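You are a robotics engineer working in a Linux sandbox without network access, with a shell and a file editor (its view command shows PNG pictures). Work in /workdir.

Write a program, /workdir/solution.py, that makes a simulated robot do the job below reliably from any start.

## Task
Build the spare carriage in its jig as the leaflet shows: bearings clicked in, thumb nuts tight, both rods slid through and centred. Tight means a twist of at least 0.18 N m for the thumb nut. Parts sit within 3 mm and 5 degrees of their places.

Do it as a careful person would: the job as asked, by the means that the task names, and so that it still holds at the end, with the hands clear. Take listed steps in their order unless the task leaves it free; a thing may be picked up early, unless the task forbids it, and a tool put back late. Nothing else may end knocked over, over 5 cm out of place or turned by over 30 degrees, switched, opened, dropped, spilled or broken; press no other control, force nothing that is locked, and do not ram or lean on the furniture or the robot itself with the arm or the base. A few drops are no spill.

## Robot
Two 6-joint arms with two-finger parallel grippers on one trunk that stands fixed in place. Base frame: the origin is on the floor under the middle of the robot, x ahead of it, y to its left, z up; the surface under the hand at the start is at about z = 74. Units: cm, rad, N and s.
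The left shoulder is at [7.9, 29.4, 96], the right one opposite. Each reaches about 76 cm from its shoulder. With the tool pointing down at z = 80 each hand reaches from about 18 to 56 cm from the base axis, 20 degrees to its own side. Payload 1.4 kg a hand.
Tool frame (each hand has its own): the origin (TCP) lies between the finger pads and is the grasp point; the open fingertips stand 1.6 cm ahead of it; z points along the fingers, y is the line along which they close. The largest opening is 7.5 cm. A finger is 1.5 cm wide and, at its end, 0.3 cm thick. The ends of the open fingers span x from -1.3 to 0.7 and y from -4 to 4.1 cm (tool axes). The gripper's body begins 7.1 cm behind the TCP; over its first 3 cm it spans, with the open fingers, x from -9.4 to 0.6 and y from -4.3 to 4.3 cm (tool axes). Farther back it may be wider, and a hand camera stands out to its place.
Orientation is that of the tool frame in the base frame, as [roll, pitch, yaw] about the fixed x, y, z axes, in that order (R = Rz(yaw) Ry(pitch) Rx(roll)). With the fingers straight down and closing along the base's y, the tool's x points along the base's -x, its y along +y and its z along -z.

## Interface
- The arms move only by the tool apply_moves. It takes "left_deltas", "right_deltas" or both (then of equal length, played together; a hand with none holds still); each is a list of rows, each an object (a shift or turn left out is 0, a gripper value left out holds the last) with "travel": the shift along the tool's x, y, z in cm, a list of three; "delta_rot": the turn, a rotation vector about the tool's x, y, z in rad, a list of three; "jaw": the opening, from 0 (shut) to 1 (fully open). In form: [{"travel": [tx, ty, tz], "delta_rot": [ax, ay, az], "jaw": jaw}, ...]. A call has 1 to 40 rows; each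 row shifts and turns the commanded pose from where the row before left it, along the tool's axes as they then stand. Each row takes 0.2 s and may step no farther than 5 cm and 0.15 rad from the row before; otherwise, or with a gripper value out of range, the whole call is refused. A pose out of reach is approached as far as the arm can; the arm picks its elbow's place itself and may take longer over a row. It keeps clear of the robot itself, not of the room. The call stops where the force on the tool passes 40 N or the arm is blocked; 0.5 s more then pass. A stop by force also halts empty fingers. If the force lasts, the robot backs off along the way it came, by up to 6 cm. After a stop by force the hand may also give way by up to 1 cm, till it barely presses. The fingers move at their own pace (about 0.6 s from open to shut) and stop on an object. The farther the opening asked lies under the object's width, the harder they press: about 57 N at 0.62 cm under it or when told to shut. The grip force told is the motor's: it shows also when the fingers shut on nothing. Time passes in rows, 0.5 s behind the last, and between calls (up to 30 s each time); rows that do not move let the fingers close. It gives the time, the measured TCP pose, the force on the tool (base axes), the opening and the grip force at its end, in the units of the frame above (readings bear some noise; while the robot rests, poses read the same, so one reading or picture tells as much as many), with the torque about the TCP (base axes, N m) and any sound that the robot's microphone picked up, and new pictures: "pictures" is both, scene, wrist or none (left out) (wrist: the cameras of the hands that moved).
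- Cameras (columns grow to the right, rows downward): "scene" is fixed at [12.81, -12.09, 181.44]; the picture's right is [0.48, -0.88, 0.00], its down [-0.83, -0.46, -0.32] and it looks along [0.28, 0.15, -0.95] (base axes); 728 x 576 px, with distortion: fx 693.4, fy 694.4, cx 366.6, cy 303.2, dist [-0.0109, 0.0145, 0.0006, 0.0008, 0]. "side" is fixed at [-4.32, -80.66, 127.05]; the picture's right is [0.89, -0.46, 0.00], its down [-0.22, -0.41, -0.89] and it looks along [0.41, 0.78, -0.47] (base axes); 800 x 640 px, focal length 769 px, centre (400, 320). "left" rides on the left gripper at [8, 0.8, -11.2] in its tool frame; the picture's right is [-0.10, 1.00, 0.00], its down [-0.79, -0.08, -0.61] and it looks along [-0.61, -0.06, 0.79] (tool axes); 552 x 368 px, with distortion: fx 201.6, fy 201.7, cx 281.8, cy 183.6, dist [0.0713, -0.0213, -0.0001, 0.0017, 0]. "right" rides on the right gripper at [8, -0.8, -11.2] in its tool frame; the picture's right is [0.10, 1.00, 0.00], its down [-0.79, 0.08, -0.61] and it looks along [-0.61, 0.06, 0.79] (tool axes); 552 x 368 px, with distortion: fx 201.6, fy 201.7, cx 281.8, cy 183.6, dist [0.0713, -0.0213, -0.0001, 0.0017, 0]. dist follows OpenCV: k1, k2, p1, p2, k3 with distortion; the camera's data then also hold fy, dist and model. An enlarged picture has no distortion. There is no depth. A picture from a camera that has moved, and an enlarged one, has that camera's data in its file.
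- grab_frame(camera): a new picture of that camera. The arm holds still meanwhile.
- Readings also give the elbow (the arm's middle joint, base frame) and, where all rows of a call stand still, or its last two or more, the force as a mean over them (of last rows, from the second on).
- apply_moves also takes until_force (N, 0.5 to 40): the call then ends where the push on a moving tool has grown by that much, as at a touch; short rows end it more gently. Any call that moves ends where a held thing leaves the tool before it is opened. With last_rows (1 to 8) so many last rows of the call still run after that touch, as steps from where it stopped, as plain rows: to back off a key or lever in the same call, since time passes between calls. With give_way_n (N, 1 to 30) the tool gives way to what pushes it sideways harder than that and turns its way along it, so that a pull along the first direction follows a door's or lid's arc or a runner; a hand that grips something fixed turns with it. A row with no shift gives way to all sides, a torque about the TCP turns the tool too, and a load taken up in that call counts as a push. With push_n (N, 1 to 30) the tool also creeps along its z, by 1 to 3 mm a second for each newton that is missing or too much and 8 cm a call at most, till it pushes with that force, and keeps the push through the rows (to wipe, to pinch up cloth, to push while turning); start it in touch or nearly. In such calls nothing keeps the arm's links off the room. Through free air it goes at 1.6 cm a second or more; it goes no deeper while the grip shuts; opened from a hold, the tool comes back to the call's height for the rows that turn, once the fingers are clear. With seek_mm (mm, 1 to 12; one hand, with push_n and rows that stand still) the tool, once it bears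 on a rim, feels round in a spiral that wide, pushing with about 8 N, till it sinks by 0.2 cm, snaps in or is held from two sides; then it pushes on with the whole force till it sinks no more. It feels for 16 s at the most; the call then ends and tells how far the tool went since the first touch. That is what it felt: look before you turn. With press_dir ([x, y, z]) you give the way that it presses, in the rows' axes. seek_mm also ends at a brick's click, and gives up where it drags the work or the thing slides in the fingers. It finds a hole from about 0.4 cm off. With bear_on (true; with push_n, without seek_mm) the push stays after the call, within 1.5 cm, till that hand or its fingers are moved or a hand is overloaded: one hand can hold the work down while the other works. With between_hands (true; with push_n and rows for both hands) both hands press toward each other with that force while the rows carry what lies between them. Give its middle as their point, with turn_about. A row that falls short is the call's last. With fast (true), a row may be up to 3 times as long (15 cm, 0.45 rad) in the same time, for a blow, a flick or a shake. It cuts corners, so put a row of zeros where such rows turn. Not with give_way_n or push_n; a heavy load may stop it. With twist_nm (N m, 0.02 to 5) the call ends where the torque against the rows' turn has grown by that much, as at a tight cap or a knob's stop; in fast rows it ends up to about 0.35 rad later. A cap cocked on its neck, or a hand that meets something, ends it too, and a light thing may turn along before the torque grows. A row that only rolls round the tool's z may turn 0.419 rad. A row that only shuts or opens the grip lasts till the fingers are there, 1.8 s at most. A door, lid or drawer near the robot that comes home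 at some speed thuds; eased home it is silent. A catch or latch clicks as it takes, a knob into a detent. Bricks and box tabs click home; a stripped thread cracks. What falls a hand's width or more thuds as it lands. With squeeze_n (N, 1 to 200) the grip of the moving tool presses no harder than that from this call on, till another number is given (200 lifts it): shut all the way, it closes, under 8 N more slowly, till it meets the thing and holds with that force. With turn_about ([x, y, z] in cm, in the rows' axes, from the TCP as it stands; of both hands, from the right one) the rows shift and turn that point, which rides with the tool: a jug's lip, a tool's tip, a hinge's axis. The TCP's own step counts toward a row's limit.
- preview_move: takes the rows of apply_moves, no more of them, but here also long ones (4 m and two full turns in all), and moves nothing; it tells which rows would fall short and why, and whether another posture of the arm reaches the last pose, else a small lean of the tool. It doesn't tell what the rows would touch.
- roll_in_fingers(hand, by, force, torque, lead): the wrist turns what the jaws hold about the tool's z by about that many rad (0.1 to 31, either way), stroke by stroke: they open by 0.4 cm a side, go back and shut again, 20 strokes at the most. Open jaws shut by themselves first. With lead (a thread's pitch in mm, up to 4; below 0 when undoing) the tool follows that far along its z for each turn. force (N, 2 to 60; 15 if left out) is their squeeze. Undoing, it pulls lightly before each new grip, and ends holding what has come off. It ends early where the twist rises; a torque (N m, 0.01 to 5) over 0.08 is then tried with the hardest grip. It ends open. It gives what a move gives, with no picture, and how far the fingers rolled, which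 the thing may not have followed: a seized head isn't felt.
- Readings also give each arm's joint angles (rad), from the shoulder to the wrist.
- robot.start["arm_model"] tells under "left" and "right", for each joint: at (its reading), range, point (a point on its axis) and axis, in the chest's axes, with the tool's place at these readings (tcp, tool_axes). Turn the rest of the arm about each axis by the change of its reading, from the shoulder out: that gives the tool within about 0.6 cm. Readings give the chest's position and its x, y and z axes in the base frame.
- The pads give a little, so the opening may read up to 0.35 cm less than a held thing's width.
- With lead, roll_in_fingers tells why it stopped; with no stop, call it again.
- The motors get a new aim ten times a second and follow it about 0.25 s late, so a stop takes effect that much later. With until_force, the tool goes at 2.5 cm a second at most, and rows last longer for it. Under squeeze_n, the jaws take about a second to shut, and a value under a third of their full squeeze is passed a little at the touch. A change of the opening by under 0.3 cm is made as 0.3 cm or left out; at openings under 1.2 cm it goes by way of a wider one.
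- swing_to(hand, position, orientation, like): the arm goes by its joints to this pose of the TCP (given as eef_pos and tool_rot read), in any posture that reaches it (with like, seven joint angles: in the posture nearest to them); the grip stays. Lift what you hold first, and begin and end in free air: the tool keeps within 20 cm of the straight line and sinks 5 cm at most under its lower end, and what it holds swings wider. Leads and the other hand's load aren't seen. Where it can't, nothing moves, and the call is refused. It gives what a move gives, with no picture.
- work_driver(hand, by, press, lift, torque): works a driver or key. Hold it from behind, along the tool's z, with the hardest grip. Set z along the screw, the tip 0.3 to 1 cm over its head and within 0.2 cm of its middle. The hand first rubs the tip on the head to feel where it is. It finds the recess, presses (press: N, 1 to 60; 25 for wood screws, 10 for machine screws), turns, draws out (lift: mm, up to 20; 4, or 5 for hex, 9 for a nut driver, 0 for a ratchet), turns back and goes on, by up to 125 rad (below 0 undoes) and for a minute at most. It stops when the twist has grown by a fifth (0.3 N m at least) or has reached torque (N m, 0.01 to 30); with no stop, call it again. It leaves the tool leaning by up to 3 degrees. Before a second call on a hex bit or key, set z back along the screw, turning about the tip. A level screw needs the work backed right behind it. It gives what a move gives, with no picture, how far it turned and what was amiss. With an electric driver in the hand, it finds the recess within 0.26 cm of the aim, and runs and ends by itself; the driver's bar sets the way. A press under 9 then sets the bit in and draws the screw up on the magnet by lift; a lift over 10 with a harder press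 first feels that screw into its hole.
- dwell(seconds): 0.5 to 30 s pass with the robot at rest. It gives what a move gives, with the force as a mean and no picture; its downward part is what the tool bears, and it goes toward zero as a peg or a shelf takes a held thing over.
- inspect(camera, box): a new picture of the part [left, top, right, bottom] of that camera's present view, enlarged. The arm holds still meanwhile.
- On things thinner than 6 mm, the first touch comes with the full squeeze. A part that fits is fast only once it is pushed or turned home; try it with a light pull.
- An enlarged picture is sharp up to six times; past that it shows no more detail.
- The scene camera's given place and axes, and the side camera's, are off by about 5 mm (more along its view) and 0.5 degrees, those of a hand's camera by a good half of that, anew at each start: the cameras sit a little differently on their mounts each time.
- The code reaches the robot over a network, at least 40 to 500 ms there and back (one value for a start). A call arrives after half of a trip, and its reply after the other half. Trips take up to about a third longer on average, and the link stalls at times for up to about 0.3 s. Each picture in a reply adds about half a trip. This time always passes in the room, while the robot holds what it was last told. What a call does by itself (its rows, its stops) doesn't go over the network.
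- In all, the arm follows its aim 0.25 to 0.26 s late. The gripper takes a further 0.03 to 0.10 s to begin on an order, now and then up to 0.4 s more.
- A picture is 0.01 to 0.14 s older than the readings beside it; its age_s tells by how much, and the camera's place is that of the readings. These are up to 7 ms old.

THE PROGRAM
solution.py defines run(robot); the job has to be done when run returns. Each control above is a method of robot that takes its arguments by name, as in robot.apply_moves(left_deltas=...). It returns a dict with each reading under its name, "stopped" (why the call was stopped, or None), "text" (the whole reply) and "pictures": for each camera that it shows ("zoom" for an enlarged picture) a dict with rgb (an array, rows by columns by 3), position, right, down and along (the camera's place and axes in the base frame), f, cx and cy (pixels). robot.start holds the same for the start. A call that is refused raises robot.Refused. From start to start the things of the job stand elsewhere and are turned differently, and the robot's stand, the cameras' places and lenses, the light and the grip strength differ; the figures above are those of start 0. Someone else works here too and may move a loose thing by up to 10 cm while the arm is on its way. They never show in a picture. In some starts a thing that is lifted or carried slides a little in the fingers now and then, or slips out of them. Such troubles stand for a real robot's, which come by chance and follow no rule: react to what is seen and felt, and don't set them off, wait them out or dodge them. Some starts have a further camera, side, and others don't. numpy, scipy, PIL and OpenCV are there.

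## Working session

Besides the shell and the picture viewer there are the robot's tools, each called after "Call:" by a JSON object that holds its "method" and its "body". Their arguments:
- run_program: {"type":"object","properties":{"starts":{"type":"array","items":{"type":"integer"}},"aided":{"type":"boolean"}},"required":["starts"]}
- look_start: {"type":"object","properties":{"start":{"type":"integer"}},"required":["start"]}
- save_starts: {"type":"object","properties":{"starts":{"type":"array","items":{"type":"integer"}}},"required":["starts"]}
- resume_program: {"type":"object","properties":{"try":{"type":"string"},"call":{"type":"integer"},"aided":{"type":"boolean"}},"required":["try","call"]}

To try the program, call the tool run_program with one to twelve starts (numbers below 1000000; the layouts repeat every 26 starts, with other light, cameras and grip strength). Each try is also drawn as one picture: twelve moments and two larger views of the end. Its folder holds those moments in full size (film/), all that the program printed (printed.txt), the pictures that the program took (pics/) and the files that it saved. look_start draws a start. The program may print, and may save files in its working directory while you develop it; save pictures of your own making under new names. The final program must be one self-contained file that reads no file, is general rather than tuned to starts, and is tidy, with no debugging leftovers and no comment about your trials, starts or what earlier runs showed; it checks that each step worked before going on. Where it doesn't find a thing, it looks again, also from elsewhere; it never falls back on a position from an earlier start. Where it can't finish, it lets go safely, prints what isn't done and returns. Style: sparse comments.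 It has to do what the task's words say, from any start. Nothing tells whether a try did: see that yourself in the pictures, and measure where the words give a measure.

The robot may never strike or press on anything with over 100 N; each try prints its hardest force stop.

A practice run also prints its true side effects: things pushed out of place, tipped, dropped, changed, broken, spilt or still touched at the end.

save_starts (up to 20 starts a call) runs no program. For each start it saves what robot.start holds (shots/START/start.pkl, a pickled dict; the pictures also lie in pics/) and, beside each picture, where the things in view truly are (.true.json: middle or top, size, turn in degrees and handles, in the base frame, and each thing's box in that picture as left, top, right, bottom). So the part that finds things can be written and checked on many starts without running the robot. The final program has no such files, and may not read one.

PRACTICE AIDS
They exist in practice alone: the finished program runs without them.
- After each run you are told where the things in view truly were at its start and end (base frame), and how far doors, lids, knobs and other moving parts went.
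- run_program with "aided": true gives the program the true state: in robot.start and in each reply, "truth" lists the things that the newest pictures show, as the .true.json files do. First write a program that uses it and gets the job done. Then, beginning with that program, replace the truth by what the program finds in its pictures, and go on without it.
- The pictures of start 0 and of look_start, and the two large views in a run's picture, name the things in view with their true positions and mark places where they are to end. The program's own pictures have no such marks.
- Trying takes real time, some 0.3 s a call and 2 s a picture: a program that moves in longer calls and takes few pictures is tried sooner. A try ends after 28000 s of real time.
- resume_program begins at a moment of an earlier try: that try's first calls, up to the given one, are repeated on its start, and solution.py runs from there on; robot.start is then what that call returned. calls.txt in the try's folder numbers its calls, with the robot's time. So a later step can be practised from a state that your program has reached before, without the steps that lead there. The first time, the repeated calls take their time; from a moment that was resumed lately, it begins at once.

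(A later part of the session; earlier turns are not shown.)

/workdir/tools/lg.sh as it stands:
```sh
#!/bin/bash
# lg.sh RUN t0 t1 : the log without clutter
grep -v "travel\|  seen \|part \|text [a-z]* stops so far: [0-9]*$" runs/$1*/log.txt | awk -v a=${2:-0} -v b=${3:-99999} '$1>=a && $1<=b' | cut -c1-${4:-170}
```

View /workdir/runs/021_start3132/film.png

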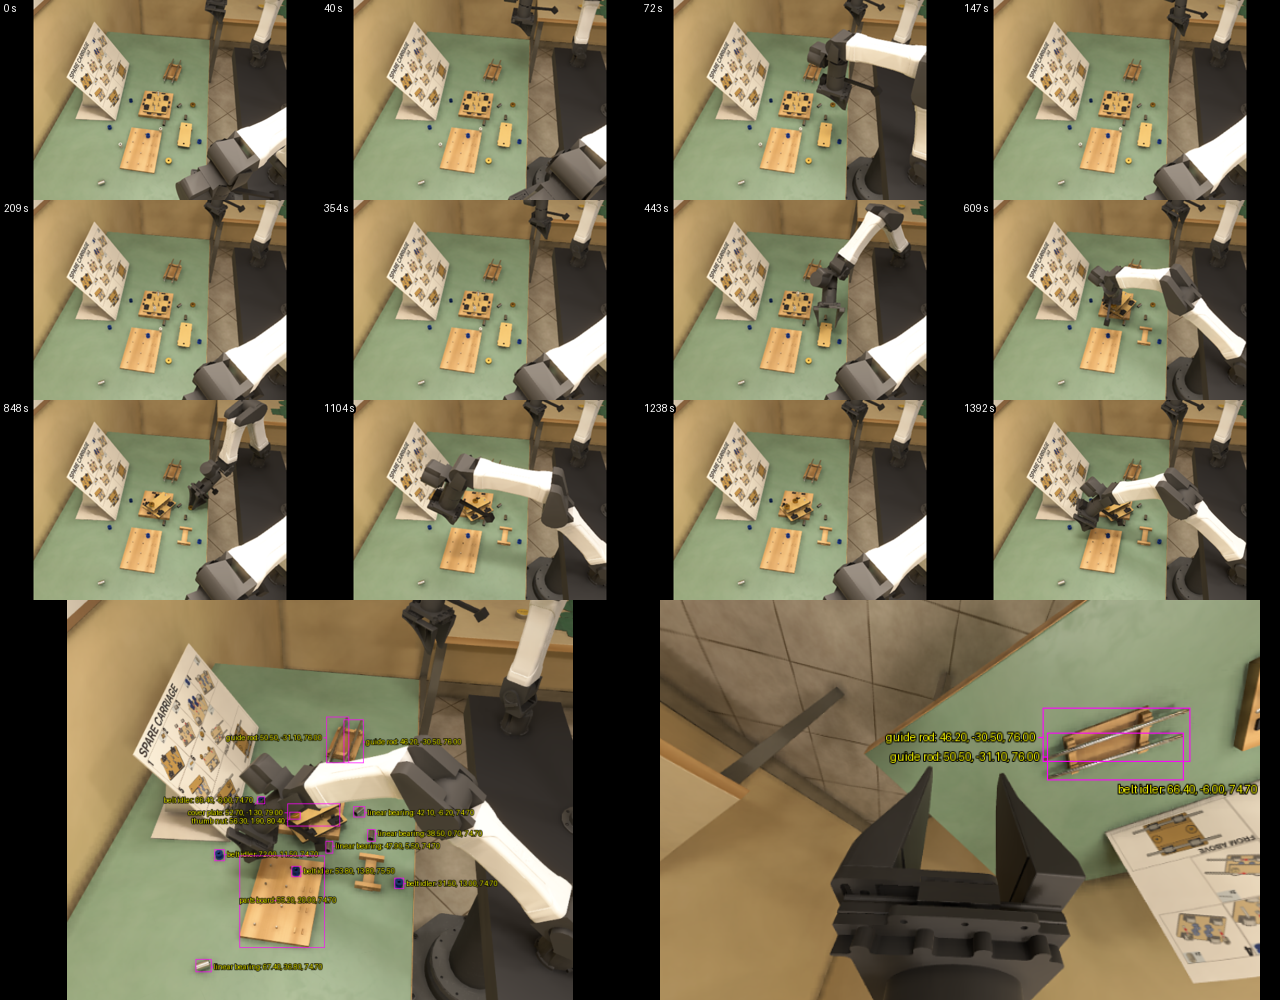

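```bash
cd /workdir; tools/lg.sh 021_start3132 440 700 200
```

```text
   443 c249 refit cover [0.69 0.69 0.69 0.7  0.42 0.69] 284 own 0.87 225 [ 0.26  0.15 -0.01  0.31 -0.25 -5.64]
   443 c250 refit cover [0.65 0.65 0.65 0.65 0.65 0.39] 347 own 0.81 277 [-0.01 -0.01 -0.02  0.32 -0.24 -0.  ]
   443 c250 plan cover [35.5   8.89 75.65] [0. 0. 1.] right margin 1.00 merit 2.44 z [-0.    0.77 -0.64] y [-1.   -0.01  0.  ]
   447 c253 refit cover [0.54 0.54 0.55 0.55 0.56 0.55] 545 own 0.77 396 [-0.06 -0.01 -0.08  0.29 -0.13  0.35]
   452 c257 at grip [-0.09 -0.06 -0.15]
   454 c258 shut 4.91 of 5.00
   456 c260 held cover 0.90 365 1 [-0.2  -0.    0.08  0.01 -0.5  -0.22] w 4.91
   456 c260 CHECKPOINT held call 260
   461 c262 sight right doubt 0.10 sup 0.95 504 [-0.11 -0.13  0.04 -0.04  0.1  -0.09]
   461 c263 held cover 0.88 378 1 [-0.04 -0.01  0.06 -0.1  -0.09 -0.05] w 4.91
   463 c266 held cover 0.85 381 1 [-0.01 -0.    0.02 -0.03 -0.01  0.01] w 4.91
   463 c266 register 0.86 1253 [-0.16 -0.03  0.02] [ 0.13 -0.24  0.19]
   463 c266 line up [-0.18 -0.08 -1.8 ]
   469 c271 lined [-0.08 -0.04  0.1 ]
   471 c272 entering (0, 0) [-0.04 -0.05  1.02]
   472 c273 down [-0.02 -0.05 -0.06]
   475 c275 CHECKPOINT let go call 275
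   475 c276 seen at cover [0.78 0.08 0.1 ] 290 [-0.01 -0.02 -0.12  0.23  0.23 -0.06]
   475 c276 CHECKPOINT nut call 276
   475 c276 plan nut [33.85 -9.95 74.65] [0. 0. 1.] left margin 1.00 merit 2.60 z [ 0.32 -0.38 -0.87] y [0.77 0.64 0.  ]
   491 c280 plan nut [33.77 -9.91 75.36] [ 0.59 -0.8   0.1 ] left margin None merit 0.52 z [ 0.3  -0.4  -0.87] y [0.81 0.59 0.  ]
   494 c283 measure nut 0.49 108 [-0.1   0.02 -0.12] [ 0.54 -0.83  0.17]
   496 c284 plan nut [40.35 21.05 74.91] [-0.03 -0.21  0.98] left margin 1.00 merit 2.17 z [ 0.18 -0.29 -0.94] y [0.85 0.53 0.  ]
   501 c286 plan nut [40.43 22.18 74.65] [-0.  0.  1.] left margin 1.00 merit 2.36 z [ 0.25 -0.43 -0.87] y [0.87 0.5  0.  ]
   504 c289 measure nut 0.99 103 [ 0.02  0.01 -0.06] [-0.   -0.01  1.  ]
   508 c292 at grip [-0.03  0.01 -0.13]
   510 c293 shut 2.45 of 2.60
   512 c295 held nut 0.94 82 1 [-0.12  0.    0.09  0.38 -0.15 -0.32] w 2.45
   512 c295 CHECKPOINT held call 295
   516 c297 sight left doubt 0.07 sup 0.83 807 [ 0.02  0.09  0.14 -0.33 -0.01 -0.03]
   516 c298 held nut 0.91 81 1 [ 0.   -0.   -0.   -0.01  0.04 -0.19] w 2.45
   518 c301 held nut 0.98 82 1 [ 0.01  0.   -0.01  0.04  0.06  0.01] w 2.45
   518 c301 register 0.94 1087 [-0.08  0.02  0.  ] [-0.09 -0.07  0.05]
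   518 c301 line up [-0.03  0.   -1.81]
   524 c306 lined [-0.    0.01  0.2 ]
   526 c307 entering (0, 0) [-0.07  0.01  0.08]
   527 c310 held nut 0.96 79 1 [-0.02  0.    0.02 -0.48 -0.56  0.25] w 2.45
   527 c310 register 0.91 965 [ 0.06 -0.   -0.07] [ 0.09  0.04 -0.18]
   527 c310 line up [ 0.07 -0.07 -1.09]
   533 c315 lined [ 0.23 -0.14  0.24]
   535 c316 entering (0, 0) [-0.44  0.28 -0.05]
   536 c319 held nut 0.98 82 1 [ 0.02 -0.01 -0.02  0.13  0.52 -0.4 ] w 2.45
   536 c319 register 0.94 919 [ 0.04 -0.03 -0.  ] [-0.   -0.09 -0.06]
   536 c319 line up [ 0.01  0.01 -0.76]
   541 c323 lined [0.01 0.   0.09]
   543 c324 entering (0.13, 0) [ 0.   -0.01 -0.07]
   544 c327 held nut 0.99 80 1 [-0.    0.01  0.   -0.09 -0.35  0.1 ] w 2.45
   544 c327 register 0.86 1043 [ 0.03 -0.    0.1 ] [ 0.07 -0.07  0.01]
   544 c327 line up [-0.14  0.03 -1.01]
   550 c332 lined [-0.08  0.04 -0.07]
   553 c333 entering (-0.13, 0) [-0.28  0.17 -0.1 ]
   554 c336 held nut 0.96 80 1 [-0.02 -0.    0.03 -0.24 -0.21 -0.22] w 2.45
   554 c336 register 0.90 962 [ 0.01  0.06 -0.09] [-0.    0.07  0.04]
   554 c336 line up [ 0.07 -0.29 -0.96]
   560 c341 lined [ 0.08 -0.05 -0.06]
   562 c342 entering (0, 0.12) [0.14 0.02 0.28]
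   564 c345 held nut 0.97 79 1 [ 0.03  0.   -0.06 -0.32 -0.21  0.09] w 2.43
   564 c345 register 0.72 1143 [-0.4   0.44  0.77] [ 0.75  0.65 -0.02]
   564 c345 line up [ 0.18 -0.05  0.37]
   570 c350 lined [ 0.23 -0.14  0.27]
   572 c351 entering (0, -0.12) [ 0.31 -0.23  0.6 ]
   574 c352 turn -0.90 False did [-0.01 -0.01 -0.88] at [ 0.21 -0.02 -0.08] [-0.12, 0.03, 0.17] 2.43
   579 c355 CHECKPOINT let go call 355
   579 c355 strokes left 35.00 24.72 -85.28
   584 c357 sight left doubt 0.08 sup 0.24 410 [-0.09  0.33  0.11  0.52 -0.28  0.23]
   586 c359 seen at nut [0.97 0.3  0.24] 103 [-0.05  0.12  0.44  1.19  1.95  0.18]
   591 c363 regrip [-0.12 -0.02 -0.36] 2.45
   596 c364 turn -1.92 False did [ 0.01  0.01 -1.9 ] at [ 0.42  0.6  -0.1 ] [-0.06, 0.0, 0.11] 2.45
   602 c368 seen at nut [0.23 0.29 0.12] 104 [ 0.03 -0.04  0.55  0.42 -0.89 -0.14]
   605 c370 regrip [ 0.27 -0.23  0.09] 2.47
   609 c371 turn -1.92 False did [-0.01 -0.01 -1.91] at [ 0.2  -0.27 -0.28] [-0.06, 0.11, 0.1] 2.47
   616 c375 seen at nut [0.98 0.96 0.31] 104 [-0.11  0.04  0.54  1.06  1.65  0.84]
   618 c376 regrip [ 0.02 -0.02  0.04] 2.45
   622 c377 turn -1.92 False did [ 0.01  0.   -1.91] at [ 0.46  0.39 -0.19] [-0.04, -0.04, 0.15] 2.43
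   629 c381 seen at nut [0.2  0.32 0.12] 107 [ 0.03 -0.08  0.89 -0.05  1.64  0.09]
   634 c385 regrip [-0.32 -0.06 -0.57] 0.00
   639 c388 NOT DONE nut
   639 c388 plan nut [51.25 -2.01 79.95] [0. 0. 1.] right margin 1.00 merit 3.15 z [ 0.5   0.29 -0.82] y [-0.5   0.87  0.  ]
   651 c392 glimpse 0.21 612 [-0.14 -0.01  0.  ]
   651 c393 measure nut 0.26 105 [-0.36  0.09 -0.2 ] [-0.01 -0.08  1.  ]
   651 c394 glimpse 0.28 335 [-0.2  -0.03  0.02]
   651 c394 plan nut [33.77 -9.91 75.36] [ 0.59 -0.8   0.1 ] right margin 1.00 merit 2.62 z [-0.25  0.34 -0.91] y [0.81 0.59 0.  ]
   663 c396 plan nut [ 33.92 -10.17  74.65] [-0.  0.  1.] right margin 1.00 merit 1.52 z [ 0.38 -0.32 -0.87] y [0.64 0.77 0.  ]
   668 c398 plan nut [33.73 -9.74 75.3 ] [-0.81  0.58  0.  ] right margin None merit 2.74 z [ 0.64 -0.46 -0.62] y [0.58 0.81 0.  ]
   674 c401 measure nut 0.37 117 [ 0.11  0.02 -0.02] [-0.82  0.57 -0.03]
   676 c402 plan nut [33.73 -9.74 75.3 ] [-0.81  0.58  0.  ] left margin None merit 3.06 z [ 0.64 -0.46 -0.62] y [0.58 0.81 0.  ]
   694 c406 plan nut [33.36 -9.83 74.86] [-0.13  0.12  0.99] left margin 1.00 merit 2.44 z [ 0.56 -0.52 -0.64] y [0.68 0.73 0.  ]
   698 c409 measure nut 0.62 102 [ 0.31 -0.22 -0.21] [-0.15  0.15  0.98]
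```

```bash
cd /workdir; for r in runs/0{15,16,17,18,19,20,21}_*; do [ -f $r/log.txt ] || continue; awk -v r=$(basename $r) '/ held (nut|spacer|idler|cover|rod|bearing)/{k=$4} /entering/{ if (k=="nut") print r, $0} /turn -0.90/{print r,"      ",$0}' $r/log.txt | cut -c1-150; done; cat tools/tr.py
```

```text
015_start1092           265 c154 turn -0.90 did [-0.01  0.   -0.9 ] at [-0.09 -0.15 -0.16] [-0.01, 0.019, -0.02, 0.026, -0.012, -0.02] [-0.03, -0.04, 
015_start1100           243 c157 turn -0.90 did [-0.    0.01 -0.88] at [ 0.1   0.33 -0.82] [-0.005, -0.056, 0.015, 0.004, -0.013, -0.021] [0.05, -0.22
015_start1116           235 c153 turn -0.90 did [-0.   -0.   -0.89] at [ 0.08 -0.21 -0.39] [-0.011, 0.02, -0.015, 0.028, -0.017, -0.017] [-0.03, -0.17
017_start2002    768 c531 entering (0, 0) [-0.4   0.34 -0.14]
017_start2002    775 c537 entering (0, 0) [-0.31  0.29  0.  ]
017_start2002    786 c549 entering (0.13, 0) [-0.62 -0.04  0.27]
017_start2002    795 c557 entering (-0.13, 0) [ 0.05 -0.03  0.4 ]
017_start2002           798 c558 turn -0.90 False did [-0.    0.   -0.89] at [-0.09 -0.03 -0.07] [-0.11, -0.1, 0.12] 2.44
017_start2002   1206 c731 entering (0, 0) [-0.11  0.01  0.47]
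017_start2002          1209 c732 turn -0.90 False did [ 0.    0.01 -0.89] at [ 0.02  0.09 -0.11] [-0.01, 0.0, 0.09] 2.44
017_start2012   1032 c660 entering (0, 0) [-0.06  0.02  0.42]
017_start2012          1035 c661 turn -0.90 False did [-0.02  0.   -0.89] at [-0.17 -0.03 -0.38] [-0.16, 0.03, 0.15] 2.48
017_start2012   1612 c949 entering (0, 0) [-0.36  0.1   0.02]
017_start2012   1620 c956 entering (0, 0) [-0.44  0.12 -0.02]
017_start2012   1631 c965 entering (0.13, 0) [ 0.09 -0.01  0.28]
017_start2012   1643 c974 entering (-0.13, 0) [-0.45 -0.1  -0.02]
017_start2012   1654 c983 entering (0, 0.12) [-0.42  0.06 -0.3 ]
017_start2012   1664 c992 entering (0, -0.12) [ 0.17 -0.2   0.42]
017_start2012          1667 c993 turn -0.90 False did [-0.   0.  -0.9] at [-0.08 -0.11 -0.19] [0.18, -0.08, 0.1] 2.43
021_start3123    258 c170 entering (0, 0) [ 0.08 -0.03  0.48]
021_start3123           261 c171 turn -0.90 False did [ 0.   -0.   -0.89] at [-0.05 -0.06 -0.14] [0.09, 0.0, 0.1] 2.48
021_start3125    480 c231 entering (0, 0) [-0.21  0.21 -0.11]
021_start3125    491 c239 entering (0, 0) [ 0.08 -0.    0.37]
021_start3125           494 c240 turn -0.90 False did [-0.    0.   -0.89] at [-0.03 -0.02 -0.12] [-0.04, -0.04, 0.17] 2.50
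021_start3132    526 c307 entering (0, 0) [-0.07  0.01  0.08]
021_start3132    535 c316 entering (0, 0) [-0.44  0.28 -0.05]
021_start3132    543 c324 entering (0.13, 0) [ 0.   -0.01 -0.07]
021_start3132    553 c333 entering (-0.13, 0) [-0.28  0.17 -0.1 ]
021_start3132    562 c342 entering (0, 0.12) [0.14 0.02 0.28]
021_start3132    572 c351 entering (0, -0.12) [ 0.31 -0.23  0.6 ]
021_start3132           574 c352 turn -0.90 False did [-0.01 -0.01 -0.88] at [ 0.21 -0.02 -0.08] [-0.12, 0.03, 0.17] 2.43
021_start3132    718 c426 entering (0, 0) [-1.06  0.63 -1.09]
021_start3132    730 c438 entering (0, 0) [-1.02  0.61 -1.08]
021_start3132    741 c447 entering (0.13, 0) [-1.16  0.76 -1.06]
021_start3132    752 c456 entering (-0.13, 0) [-1.27  0.73 -1.09]
021_start3132    762 c465 entering (0, 0.12) [-1.01  0.67 -1.08]
021_start3132    773 c474 entering (0, -0.12) [-1.37  0.62 -1.09]
021_start3132    788 c490 entering (0.26, 0) [-1.06  0.79 -1.1 ]
021_start3132    798 c499 entering (-0.26, 0) [-1.11  0.62 -1.09]
021_start3132    866 c537 entering (0, 0) [-1.24 -0.87 -1.02]
021_start3132    879 c552 entering (0, 0) [-0.93 -0.85 -0.64]
021_start3132    894 c568 entering (0.13, 0) [-0.33  0.09  0.63]
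021_start3132           897 c569 turn -0.90 False did [ 0.02 -0.01 -0.9 ] at [ 0.25  0.49 -0.04] [0.12, -0.11, 0.16] 2.45
021_start3138    247 c157 entering (0, 0) [ 0.02 -0.07  0.45]
021_start3138           250 c158 turn -0.90 False did [-0.    0.01 -0.89] at [-0.22  0.05 -0.05] [0.14, -0.1, 0.15] 2.46
exec(open('/tmp/lib.py').read())
import sys,glob
L=pickle.load(open(glob.glob('/workdir/runs/'+sys.argv[1]+'*/log.pkl')[0],'rb'))['trace']
t0,t1=float(sys.argv[2]),float(sys.argv[3])
np.set_printoptions(precision=3,suppress=True,linewidth=250)
for e in L:
    if t0<=e['t']<=t1:
        k=Kinematics(e['side'],vec(6,30 if e['side']=='left' else -30,96))
        d=twist(k.forward(e['q']),k.forward(e['aim']))
        print('%.0f'%e['t'],e['n'],'lag',e['aim']-e['q'],'off',np.round(d[:3],1),np.round(norm(d[3:]),2),'p',np.round(e['p'],2),'F',e['F'],'M',e['M'],'w',e['w'])
```

```bash
cd /workdir; python tools/tr.py 021_start3132 517 575 | cut -c1-230
```

```text
518 5 lag [-0.006  0.034  0.    -0.017  0.    -0.016] off [ 0.1  0.4 -1.8] 0.02 p [50.7  -1.97 83.68] F [0.5, 0.1, 3.0] M [0.02, 0.08, 0.05] w 2.45
520 5 lag [ 0.005  0.026  0.013 -0.032  0.02  -0.002] off [ 0.   0.  -1.6] 0.02 p [50.62 -1.9  82.27] F [-2.0, 1.9, 2.0] M [0.0, 0.12, -0.07] w 2.45
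521 2 lag [ 0.001  0.029 -0.002 -0.029 -0.    -0.   ] off [ 0.2 -0.2 -1.3] 0.0 p [50.8  -2.02 82.31] F [-6.2, 3.6, 1.6] M [0.05, 0.07, -0.01] w 2.45
522 2 lag [-0.001  0.023 -0.004 -0.005 -0.001 -0.001] off [-0.1  0.1 -1.1] 0.01 p [50.75 -1.98 81.91] F [-7.3, 6.3, 0.2] M [-0.07, -0.03, 0.0] w 2.45
523 2 lag [-0.001 -0.035  0.004  0.002 -0.    -0.001] off [ 0.3 -0.2  1.8] 0.03 p [50.68 -1.94 81.79] F [8.7, -6.1, -2.1] M [0.03, 0.0, -0.01] w 2.45
524 2 lag [ 0.001 -0.044  0.    -0.008 -0.     0.   ] off [ 0.6 -0.5  2.4] 0.05 p [50.78 -2.   81.97] F [1.4, -1.8, -2.9] M [-0.03, -0.06, 0.01] w 2.45
526 6 lag [-0.001  0.031  0.031 -0.056  0.02  -0.002] off [ 0.1  0.4 -2.3] 0.02 p [50.83 -2.   81.79] F [2.9, -2.7, 7.6] M [-0.02, 0.13, -0.05] w 2.45
527 5 lag [-0.001 -0.034 -0.029  0.023 -0.     0.001] off [ 0.6 -0.3  2.6] 0.04 p [50.74 -1.94 82.88] F [3.8, -2.5, -2.9] M [-0.03, -0.05, 0.01] w 2.45
529 3 lag [-0.011  0.032 -0.032  0.019 -0.024 -0.002] off [ 0.1  0.2 -0.9] 0.03 p [50.49 -2.02 82.38] F [-11.6, 7.5, -0.6] M [0.06, -0.1, 0.01] w 2.45
530 2 lag [-0.008  0.02  -0.011 -0.008 -0.005 -0.   ] off [ 0.4  0.2 -0.7] 0.01 p [50.91 -2.06 82.17] F [-10.1, 7.4, 0.3] M [0.02, -0.01, 0.0] w 2.45
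531 2 lag [-0.003 -0.005 -0.027  0.027 -0.023  0.001] off [ 0.  -0.3  0.9] 0.02 p [50.84 -2.04 82.08] F [-5.0, 4.0, -2.0] M [0.03, -0.15, 0.04] w 2.45
532 2 lag [-0.002 -0.007 -0.026  0.018 -0.005 -0.001] off [ 0.3 -0.2  1.1] 0.02 p [50.6  -1.9  82.02] F [-4.4, 3.5, -2.9] M [-0.02, -0.1, 0.02] w 2.45
533 2 lag [-0.001  0.03  -0.034 -0.003 -0.002 -0.   ] off [ 0.5 -0.3 -0.5] 0.01 p [50.55 -1.87 81.94] F [-4.9, 3.0, 0.7] M [0.06, 0.12, -0.01] w 2.45
535 6 lag [-0.002 -0.003  0.031 -0.036 -0.002 -0.002] off [ 0.   0.  -0.6] 0.01 p [51.16 -2.25 81.92] F [4.2, -3.3, 0.4] M [0.05, 0.1, 0.0] w 2.45
536 4 lag [ 0.    -0.051 -0.009  0.011 -0.     0.   ] off [ 0.5 -0.4  3. ] 0.05 p [50.83 -2.04 82.62] F [0.3, -0.6, -4.3] M [-0.08, -0.09, 0.02] w 2.45
538 2 lag [ 0.006 -0.048  0.032 -0.038  0.022 -0.   ] off [ 0.5 -0.4  1.9] 0.06 p [51.03 -2.14 82.6 ] F [11.4, -7.4, -1.6] M [-0.04, 0.15, -0.03] w 2.45
539 2 lag [-0.001 -0.009  0.017 -0.024 -0.001 -0.02 ] off [0.2 0.  0.1] 0.02 p [51.07 -2.14 82.32] F [5.7, -3.0, 1.1] M [0.01, 0.14, 0.08] w 2.45
540 2 lag [-0.    -0.041  0.013 -0.     0.001 -0.002] off [ 0.2 -0.1  1.8] 0.03 p [50.89 -2.03 82.08] F [8.6, -7.2, -1.5] M [-0.02, -0.03, -0.01] w 2.45
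541 2 lag [-0.001 -0.044  0.016 -0.004 -0.    -0.018] off [0.2 0.  1.9] 0.03 p [50.88 -2.   82.08] F [8.6, -6.3, -1.8] M [-0.09, 0.01, 0.07] w 2.45
543 7 lag [-0.     0.04   0.022 -0.044  0.022  0.019] off [-0.   0.4 -2.5] 0.03 p [50.88 -1.99 81.93] F [-0.2, -1.0, 7.1] M [0.02, 0.16, -0.1] w 2.45
544 5 lag [-0.    -0.047 -0.013  0.008  0.     0.015] off [ 0.6 -0.4  2.9] 0.06 p [50.92 -2.03 82.94] F [-1.4, 1.2, -5.0] M [-0.04, -0.08, -0.06] w 2.45
546 3 lag [-0.    -0.007  0.017 -0.03  -0.02  -0.001] off [ 0.1 -0.5  0. ] 0.03 p [50.74 -2.02 82.49] F [1.8, -2.4, 0.3] M [0.11, 0.02, 0.07] w 2.45
547 2 lag [-0.002 -0.007  0.02  -0.032 -0.003 -0.001] off [ 0.3 -0.1 -0.1] 0.02 p [50.72 -2.01 82.44] F [5.7, -4.3, 1.4] M [0.06, 0.11, 0.01] w 2.45
548 2 lag [-0.001 -0.008  0.022 -0.034 -0.    -0.002] off [ 0.3 -0.1 -0. ] 0.02 p [50.71 -2.01 82.38] F [6.0, -3.9, 1.2] M [0.01, 0.08, 0.03] w 2.45
549 2 lag [-0.001 -0.008  0.006 -0.027  0.001 -0.001] off [ 0.5 -0.3  0.4] 0.03 p [50.48 -1.86 81.89] F [5.4, -3.8, 0.5] M [0.05, 0.12, 0.0] w 2.45
550 2 lag [-0.    -0.043 -0.004 -0.027  0.001 -0.001] off [ 1.1 -0.7  2.7] 0.07 p [50.7  -2.   82.25] F [5.8, -3.8, -2.2] M [0.09, 0.06, 0.01] w 2.45
553 9 lag [ 0.005  0.037  0.022 -0.033  0.018 -0.001] off [-0.3  0.3 -2.4] 0.03 p [50.88 -2.13 81.97] F [-0.2, 0.4, 5.7] M [-0.01, 0.16, -0.03] w 2.45
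554 5 lag [-0.001 -0.033 -0.046  0.032 -0.015 -0.002] off [ 0.6 -0.6  3. ] 0.05 p [50.69 -1.64 82.72] F [0.5, -0.9, -4.7] M [-0.02, -0.14, 0.06] w 2.45
556 3 lag [ 0.009  0.023 -0.028  0.024  0.021  0.018] off [-0.2 -0.1 -0.5] 0.02 p [50.83 -1.8  82.17] F [-11.1, 9.5, -0.4] M [-0.11, -0.01, -0.16] w 2.45
557 2 lag [ 0.006 -0.005 -0.014  0.026  0.001  0.   ] off [-0.3 -0.2  0.5] 0.01 p [50.64 -1.85 82.  ] F [0.5, 0.5, -0.7] M [-0.06, -0.06, -0.01] w 2.45
558 2 lag [ 0.    -0.014 -0.024  0.02   0.02  -0.002] off [0.5 0.1 1.4] 0.03 p [50.73 -1.84 82.22] F [-5.7, 4.9, -2.7] M [-0.13, -0.01, -0.04] w 2.45
559 2 lag [ 0.     0.024 -0.022 -0.005  0.001  0.015] off [ 0.3 -0.3 -0.6] 0.02 p [50.84 -1.93 82.37] F [-10.7, 6.6, 0.0] M [0.02, -0.02, -0.07] w 2.45
560 2 lag [-0.     0.029 -0.008  0.019  0.     0.001] off [-0.5  0.4 -1.4] 0.04 p [50.68 -1.83 82.25] F [-4.9, 5.0, 0.8] M [-0.1, -0.09, -0.01] w 2.45
562 8 lag [-0.01   0.042  0.015 -0.042 -0.019 -0.003] off [ 0.1  0.3 -2.5] 0.02 p [50.62 -1.88 81.61] F [4.9, -4.2, 9.9] M [0.13, 0.06, 0.1] w 2.45
564 6 lag [-0.007 -0.053 -0.028  0.001  0.001 -0.001] off [ 1.4 -0.4  3.7] 0.08 p [50.26 -1.54 82.27] F [-1.5, 0.5, -4.5] M [0.05, -0.07, 0.0] w 2.43
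566 4 lag [-0.002 -0.057 -0.029  0.003 -0.    -0.   ] off [ 1.2 -0.7  4. ] 0.08 p [50.26 -1.71 81.57] F [-2.5, 0.7, -6.7] M [0.02, -0.12, 0.01] w 2.43
567 2 lag [-0.001  0.017 -0.023 -0.016 -0.019 -0.001] off [ 0.5 -0.6 -0.2] 0.03 p [50.66 -2.02 81.77] F [-10.4, 6.3, -2.6] M [0.1, -0.05, 0.06] w 2.43
568 2 lag [-0.    -0.018 -0.02  -0.007 -0.003 -0.001] off [ 0.7 -0.5  1.6] 0.04 p [50.62 -1.99 82.2 ] F [-8.0, 4.5, -3.4] M [0.07, -0.03, 0.07] w 2.43
569 2 lag [-0.002  0.028 -0.042 -0.016  0.001 -0.001] off [ 1.  -0.5 -0.1] 0.03 p [50.55 -1.95 82.04] F [-9.7, 7.1, -2.2] M [0.1, 0.01, -0.02] w 2.43
570 2 lag [-0.001  0.021 -0.038 -0.016 -0.    -0.001] off [ 0.9 -0.5  0.1] 0.03 p [50.61 -1.99 81.9 ] F [-12.6, 9.5, -2.0] M [0.05, -0.03, -0.02] w 2.43
572 6 lag [ 0.007 -0.047  0.015 -0.049  0.02  -0.002] off [ 1.1 -0.8  2.4] 0.08 p [50.49 -1.89 81.26] F [11.0, -7.3, -2.4] M [0.05, 0.18, -0.05] w 2.43
574 11 lag [-0.006  0.045 -0.038  0.043 -0.014 -0.033] off [-0.4  0.4 -1.5] 0.05 p [51.06 -1.35 81.17] F [-12.5, 6.5, -0.3] M [-0.12, 0.03, 0.17] w 2.43
```

```bash
cd /workdir; ls exp tools runs; grep -l seek_mm exp/*.py runs/*/solution.py 2>/dev/null; grep -h "seek" runs/*/calls.txt | head; nproc
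```

```text
exp:
dbg0.py
e1.py
e2.py
e3.py
e4.py
e5.py
h0.py
noise.py
short1.py
x1.py
x2.py

runs:
003_start2
005_start2
006_start18
006_start2
007_start28
007_start54
008_start12
009_start12
010_start1040
010_start1041
010_start1042
010_start1043
010_start1044
010_start1045
010_start1046
010_start1047
010_start1048
010_start1049
010_start1050
010_start1051
011_start1066
011_start1074
012_start1074
013_start1074
015_start1092
015_start1093
015_start1094
015_start1095
015_start1096
015_start1098
015_start1099
015_start1100
015_start1105
015_start1107
015_start1109
015_start1116
016_start1092
017_start2002
017_start2012
018_start2012
019_start2012
020_start2012
021_start3120
021_start3121
021_start3122
021_start3123
021_start3125
021_start3126
021_start3129
021_start3130
021_start3132
021_start3136
021_start3138
021_start3144

tools:
cam.py
dbg.py
ed.py
ev.py
evall.py
lay.py
lg.sh
load.py
mock.py
mont.py
planall.py
refine.py
show.py
show2.py
surveys.py
tr.py
exp/e4.py
runs/008_start12/solution.py
runs/009_start12/solution.py
2
```

```bash
cd /workdir; for r in runs/0{17,18,19,20,21}_*; do [ -f $r/log.txt ] || continue; awk -v r=$(basename $r) '/ held (nut|spacer|idler|cover|rod|bearing)/{k=$4} /lined/{l=$0} /entering/{ if (k!="nut" && k!="rod") print r, k, $0, "   <-", l}' $r/log.txt | sed 's/ c[0-9]* / /g; s/  */ /g' | cut -c1-150; done
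```

```text
017_start2002 idler 416 entering (0, 0) [-0.17 -0.18 0.06] <- 414 lined [-0.14 -0.12 0.03]
017_start2002 idler 426 entering (0, 0) [-0.45 -0.18 0.04] <- 424 lined [-0.16 -0.09 -0.18]
017_start2002 idler 436 entering (0.13, 0) [ 0. -0.07 0.67] <- 434 lined [-0.12 -0.03 -0.11]
017_start2002 idler 481 entering (0, 0) [ 0.15 -0.15 1.26] <- 479 lined [ 0.03 -0.05 0.27]
017_start2002 idler 517 entering (0, 0) [ 0.03 -0.07 0.76] <- 515 lined [-0.14 0.1 -0.12]
017_start2002 idler 558 entering (0, 0) [ 0. -0.01 0.62] <- 556 lined [-0.03 0.01 0.01]
017_start2002 spacer 605 entering (0, 0) [-0.05 0.04 0.84] <- 603 lined [-0.01 0.04 0.01]
017_start2002 spacer 653 entering (0, 0) [-0.25 0.12 -0.07] <- 651 lined [-0. -0.03 0.09]
017_start2002 spacer 662 entering (0, 0) [ 0.14 -0.1 0.81] <- 660 lined [-0.03 0.06 -0.12]
017_start2002 cover 710 entering (0, 0) [0.06 0.02 1.08] <- 708 lined [-0.07 -0.04 0.01]
017_start2012 idler 401 entering (0, 0) [ 0.16 -0.08 1.4 ] <- 399 lined [ 0.05 -0.04 0.29]
017_start2012 idler 445 entering (0, 0) [-0.12 0.04 0.66] <- 443 lined [ 0.08 -0.1 0.41]
017_start2012 idler 487 entering (0, 0) [-0.06 -0. 0.67] <- 485 lined [ 0.05 -0.01 0.08]
017_start2012 idler 566 entering (0, 0) [0.05 0.03 0.83] <- 564 lined [-0.04 0.03 -0.07]
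017_start2012 spacer 606 entering (0, 0) [0.01 0.02 0.06] <- 604 lined [ 0.11 -0.02 0.15]
017_start2012 spacer 617 entering (0, 0) [-0.44 0.18 -0.01] <- 615 lined [-0.05 -0.03 -0.02]
017_start2012 spacer 627 entering (0.13, 0) [-0.48 0.16 0.09] <- 625 lined [-0.04 0.03 0.05]
017_start2012 spacer 641 entering (-0.13, 0) [-0.12 0.1 0.63] <- 639 lined [-0.03 -0.05 -0.01]
017_start2012 spacer 700 entering (0, 0) [0.01 0.07 0.38] <- 697 lined [ 0.01 -0.04 0.01]
017_start2012 spacer 751 entering (0, 0) [ 0.08 -0.03 1.03] <- 748 lined [0.01 0.03 0.02]
017_start2012 cover 809 entering (0, 0) [ 0.01 -0.42 -0.02] <- 807 lined [ 0.02 0.06 -0.23]
017_start2012 cover 822 entering (0, 0) [-0.26 -0.17 -0.04] <- 820 lined [ 0.14 -0.03 0.2 ]
017_start2012 cover 836 entering (0.13, 0) [-0.65 -0.26 -0.02] <- 833 lined [-0.12 -0. -0.06]
017_start2012 cover 846 entering (-0.13, 0) [-0.31 -0.22 -0.02] <- 843 lined [-0. -0.03 0.05]
017_start2012 cover 860 entering (0, 0.12) [-0.07 -0.13 0.04] <- 857 lined [-0.19 -0.03 -0.41]
017_start2012 cover 871 entering (0, -0.12) [-0.08 -0.21 -0.08] <- 869 lined [0.22 0.04 0.26]
017_start2012 cover 885 entering (0.26, 0) [ 0.05 -0.09 -0.08] <- 883 lined [0.08 0. 0.21]
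017_start2012 cover 896 entering (-0.26, 0) [-0.17 -0.13 -0.08] <- 894 lined [0.01 0.03 0.18]
017_start2012 cover 969 entering (0, 0) [ 0.09 -0.04 1.09] <- 967 lined [ 0.09 -0.03 -0. ]
021_start3123 spacer 115 entering (0, 0) [ 0.03 -0.01 0.84] <- 114 lined [ 0.05 -0.05 0.15]
021_start3123 spacer 170 entering (0, 0) [ 0.13 -0.04 0.66] <- 168 lined [ 0.07 -0.08 0.21]
021_start3123 cover 216 entering (0, 0) [-0. -0.06 0.61] <- 214 lined [ 0.06 -0.05 0.28]
021_start3125 spacer 137 entering (0, 0) [ 0.09 -0.16 0.85] <- 135 lined [ 0.06 -0.02 0.18]
021_start3125 spacer 199 entering (0, 0) [-0.13 -0.06 0.18] <- 197 lined [0.1 0.03 0.16]
021_start3125 spacer 210 entering (0, 0) [-0.13 -0.03 0.24] <- 208 lined [-0.02 -0.03 -0. ]
021_start3125 spacer 223 entering (0.13, 0) [-0.25 -0.06 0.12] <- 220 lined [-0.02 -0.03 0.11]
021_start3125 spacer 235 entering (-0.13, 0) [-0.12 -0.04 0.7 ] <- 233 lined [-0.15 -0.03 -0.09]
021_start3125 cover 287 entering (0, 0) [0.08 0.06 0.81] <- 284 lined [-0.48 -0.23 -0.45]
021_start3132 spacer 185 entering (0, 0) [-0.04 0.01 0.79] <- 183 lined [ 0.09 -0.06 0.15]
021_start3132 spacer 396 entering (0, 0) [-0.14 0.11 0. ] <- 394 lined [0.01 0. 0.06]
021_start3132 spacer 404 entering (0, 0) [-0.08 0.04 -0.02] <- 402 lined [-0.03 -0. -0.04]
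021_start3132 spacer 412 entering (0.13, 0) [-0.01 -0.01 0.04] <- 409 lined [-0.01 0. 0.03]
021_start3132 spacer 421 entering (-0.13, 0) [-0.14 -0.09 0.57] <- 419 lined [ 0.01 0.04 -0. ]
021_start3132 cover 471 entering (0, 0) [-0.04 -0.05 1.02] <- 469 lined [-0.08 -0.04 0.1 ]
021_start3138 spacer 129 entering (0, 0) [-0.01 -0.07 0.74] <- 127 lined [-0.01 -0.07 0.19]
021_start3138 spacer 167 entering (0, 0) [-0.06 -0.03 0.57] <- 165 lined [-0.16 -0.06 -0.03]
021_start3138 cover 208 entering (0, 0) [-0.02 -0.07 0.71] <- 206 lined [-0.05 0.01 0.05]
```

```bash
cd /workdir; grep -n -B12 -A12 seek_mm exp/e4.py | head -80; grep -i -n -A3 "seek\|felt\|spiral" runs/009_start12/printed.txt runs/008_start12/printed.txt | cut -c1-260 | head -40
```

```text
38-        g=K.inverse(Pose(T.R,[57,-20,zz]))[0]; r=mv(qrows(K,[g,g,g],q)); q=g; log.append(('down',g,slim(r),None))
39-    g0=q.copy(); kp=vec(80,80,80,40,10,10)
40-    for F in [(0,0,-4),(0,0,-8),(0,0,-12),(0,0,-16),(0,0,-20),(0,0,-25),(0,4,-20),(0,-4,-20),(4,0,-20),(-4,0,-20),(0,0,-10),(0,0,0)]:
41-        g=g0+K.jacobian(g0)[:3].T@vec(*F)/100/kp
42-        r=mv(qrows(K,[(g+q)/2,g,g,g,g],q)); q=g; log.append(('press',g,slim(r),None))
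43-    def probe(tag):
44-        r=mv([{'travel':(T.R.T@[0,0,2]).tolist()}]*3+still(2)); log.append((tag+' up',None,slim(r),None))
45-        r=mv([{'travel':(T.R.T@[0,0,-1]).tolist()}]*3+still(2)); log.append((tag+' dn',None,slim(r),None))
46-    probe('plain')
47-    down=(T.R.T@[0,0,-1])
48-    for tag,rows,kw in [('until',[{'travel':(down*.5).tolist()}]*24,dict(until_force=5)),
49-                        ('push',[{'travel':(down*1).tolist()}]*4+still(20),dict(push_n=15,press_dir=down.tolist())),
50:                        ('seek',still(3),dict(push_n=12,press_dir=down.tolist(),seek_mm=4))]:
51-        swing(T); r=mv(still(3)); log.append((tag+' start',None,slim(r),None))
52-        if tag=='seek': mv([{'travel':(down*1).tolist()}]*4)
53-        r=mv(rows,**kw); log.append((tag,None,slim(r),None))
54-        r=mv(still(4)); log.append((tag+' after',None,slim(r),None))
55-        probe(tag)
56-    pickle.dump(log,open('log.pkl','wb'))
```

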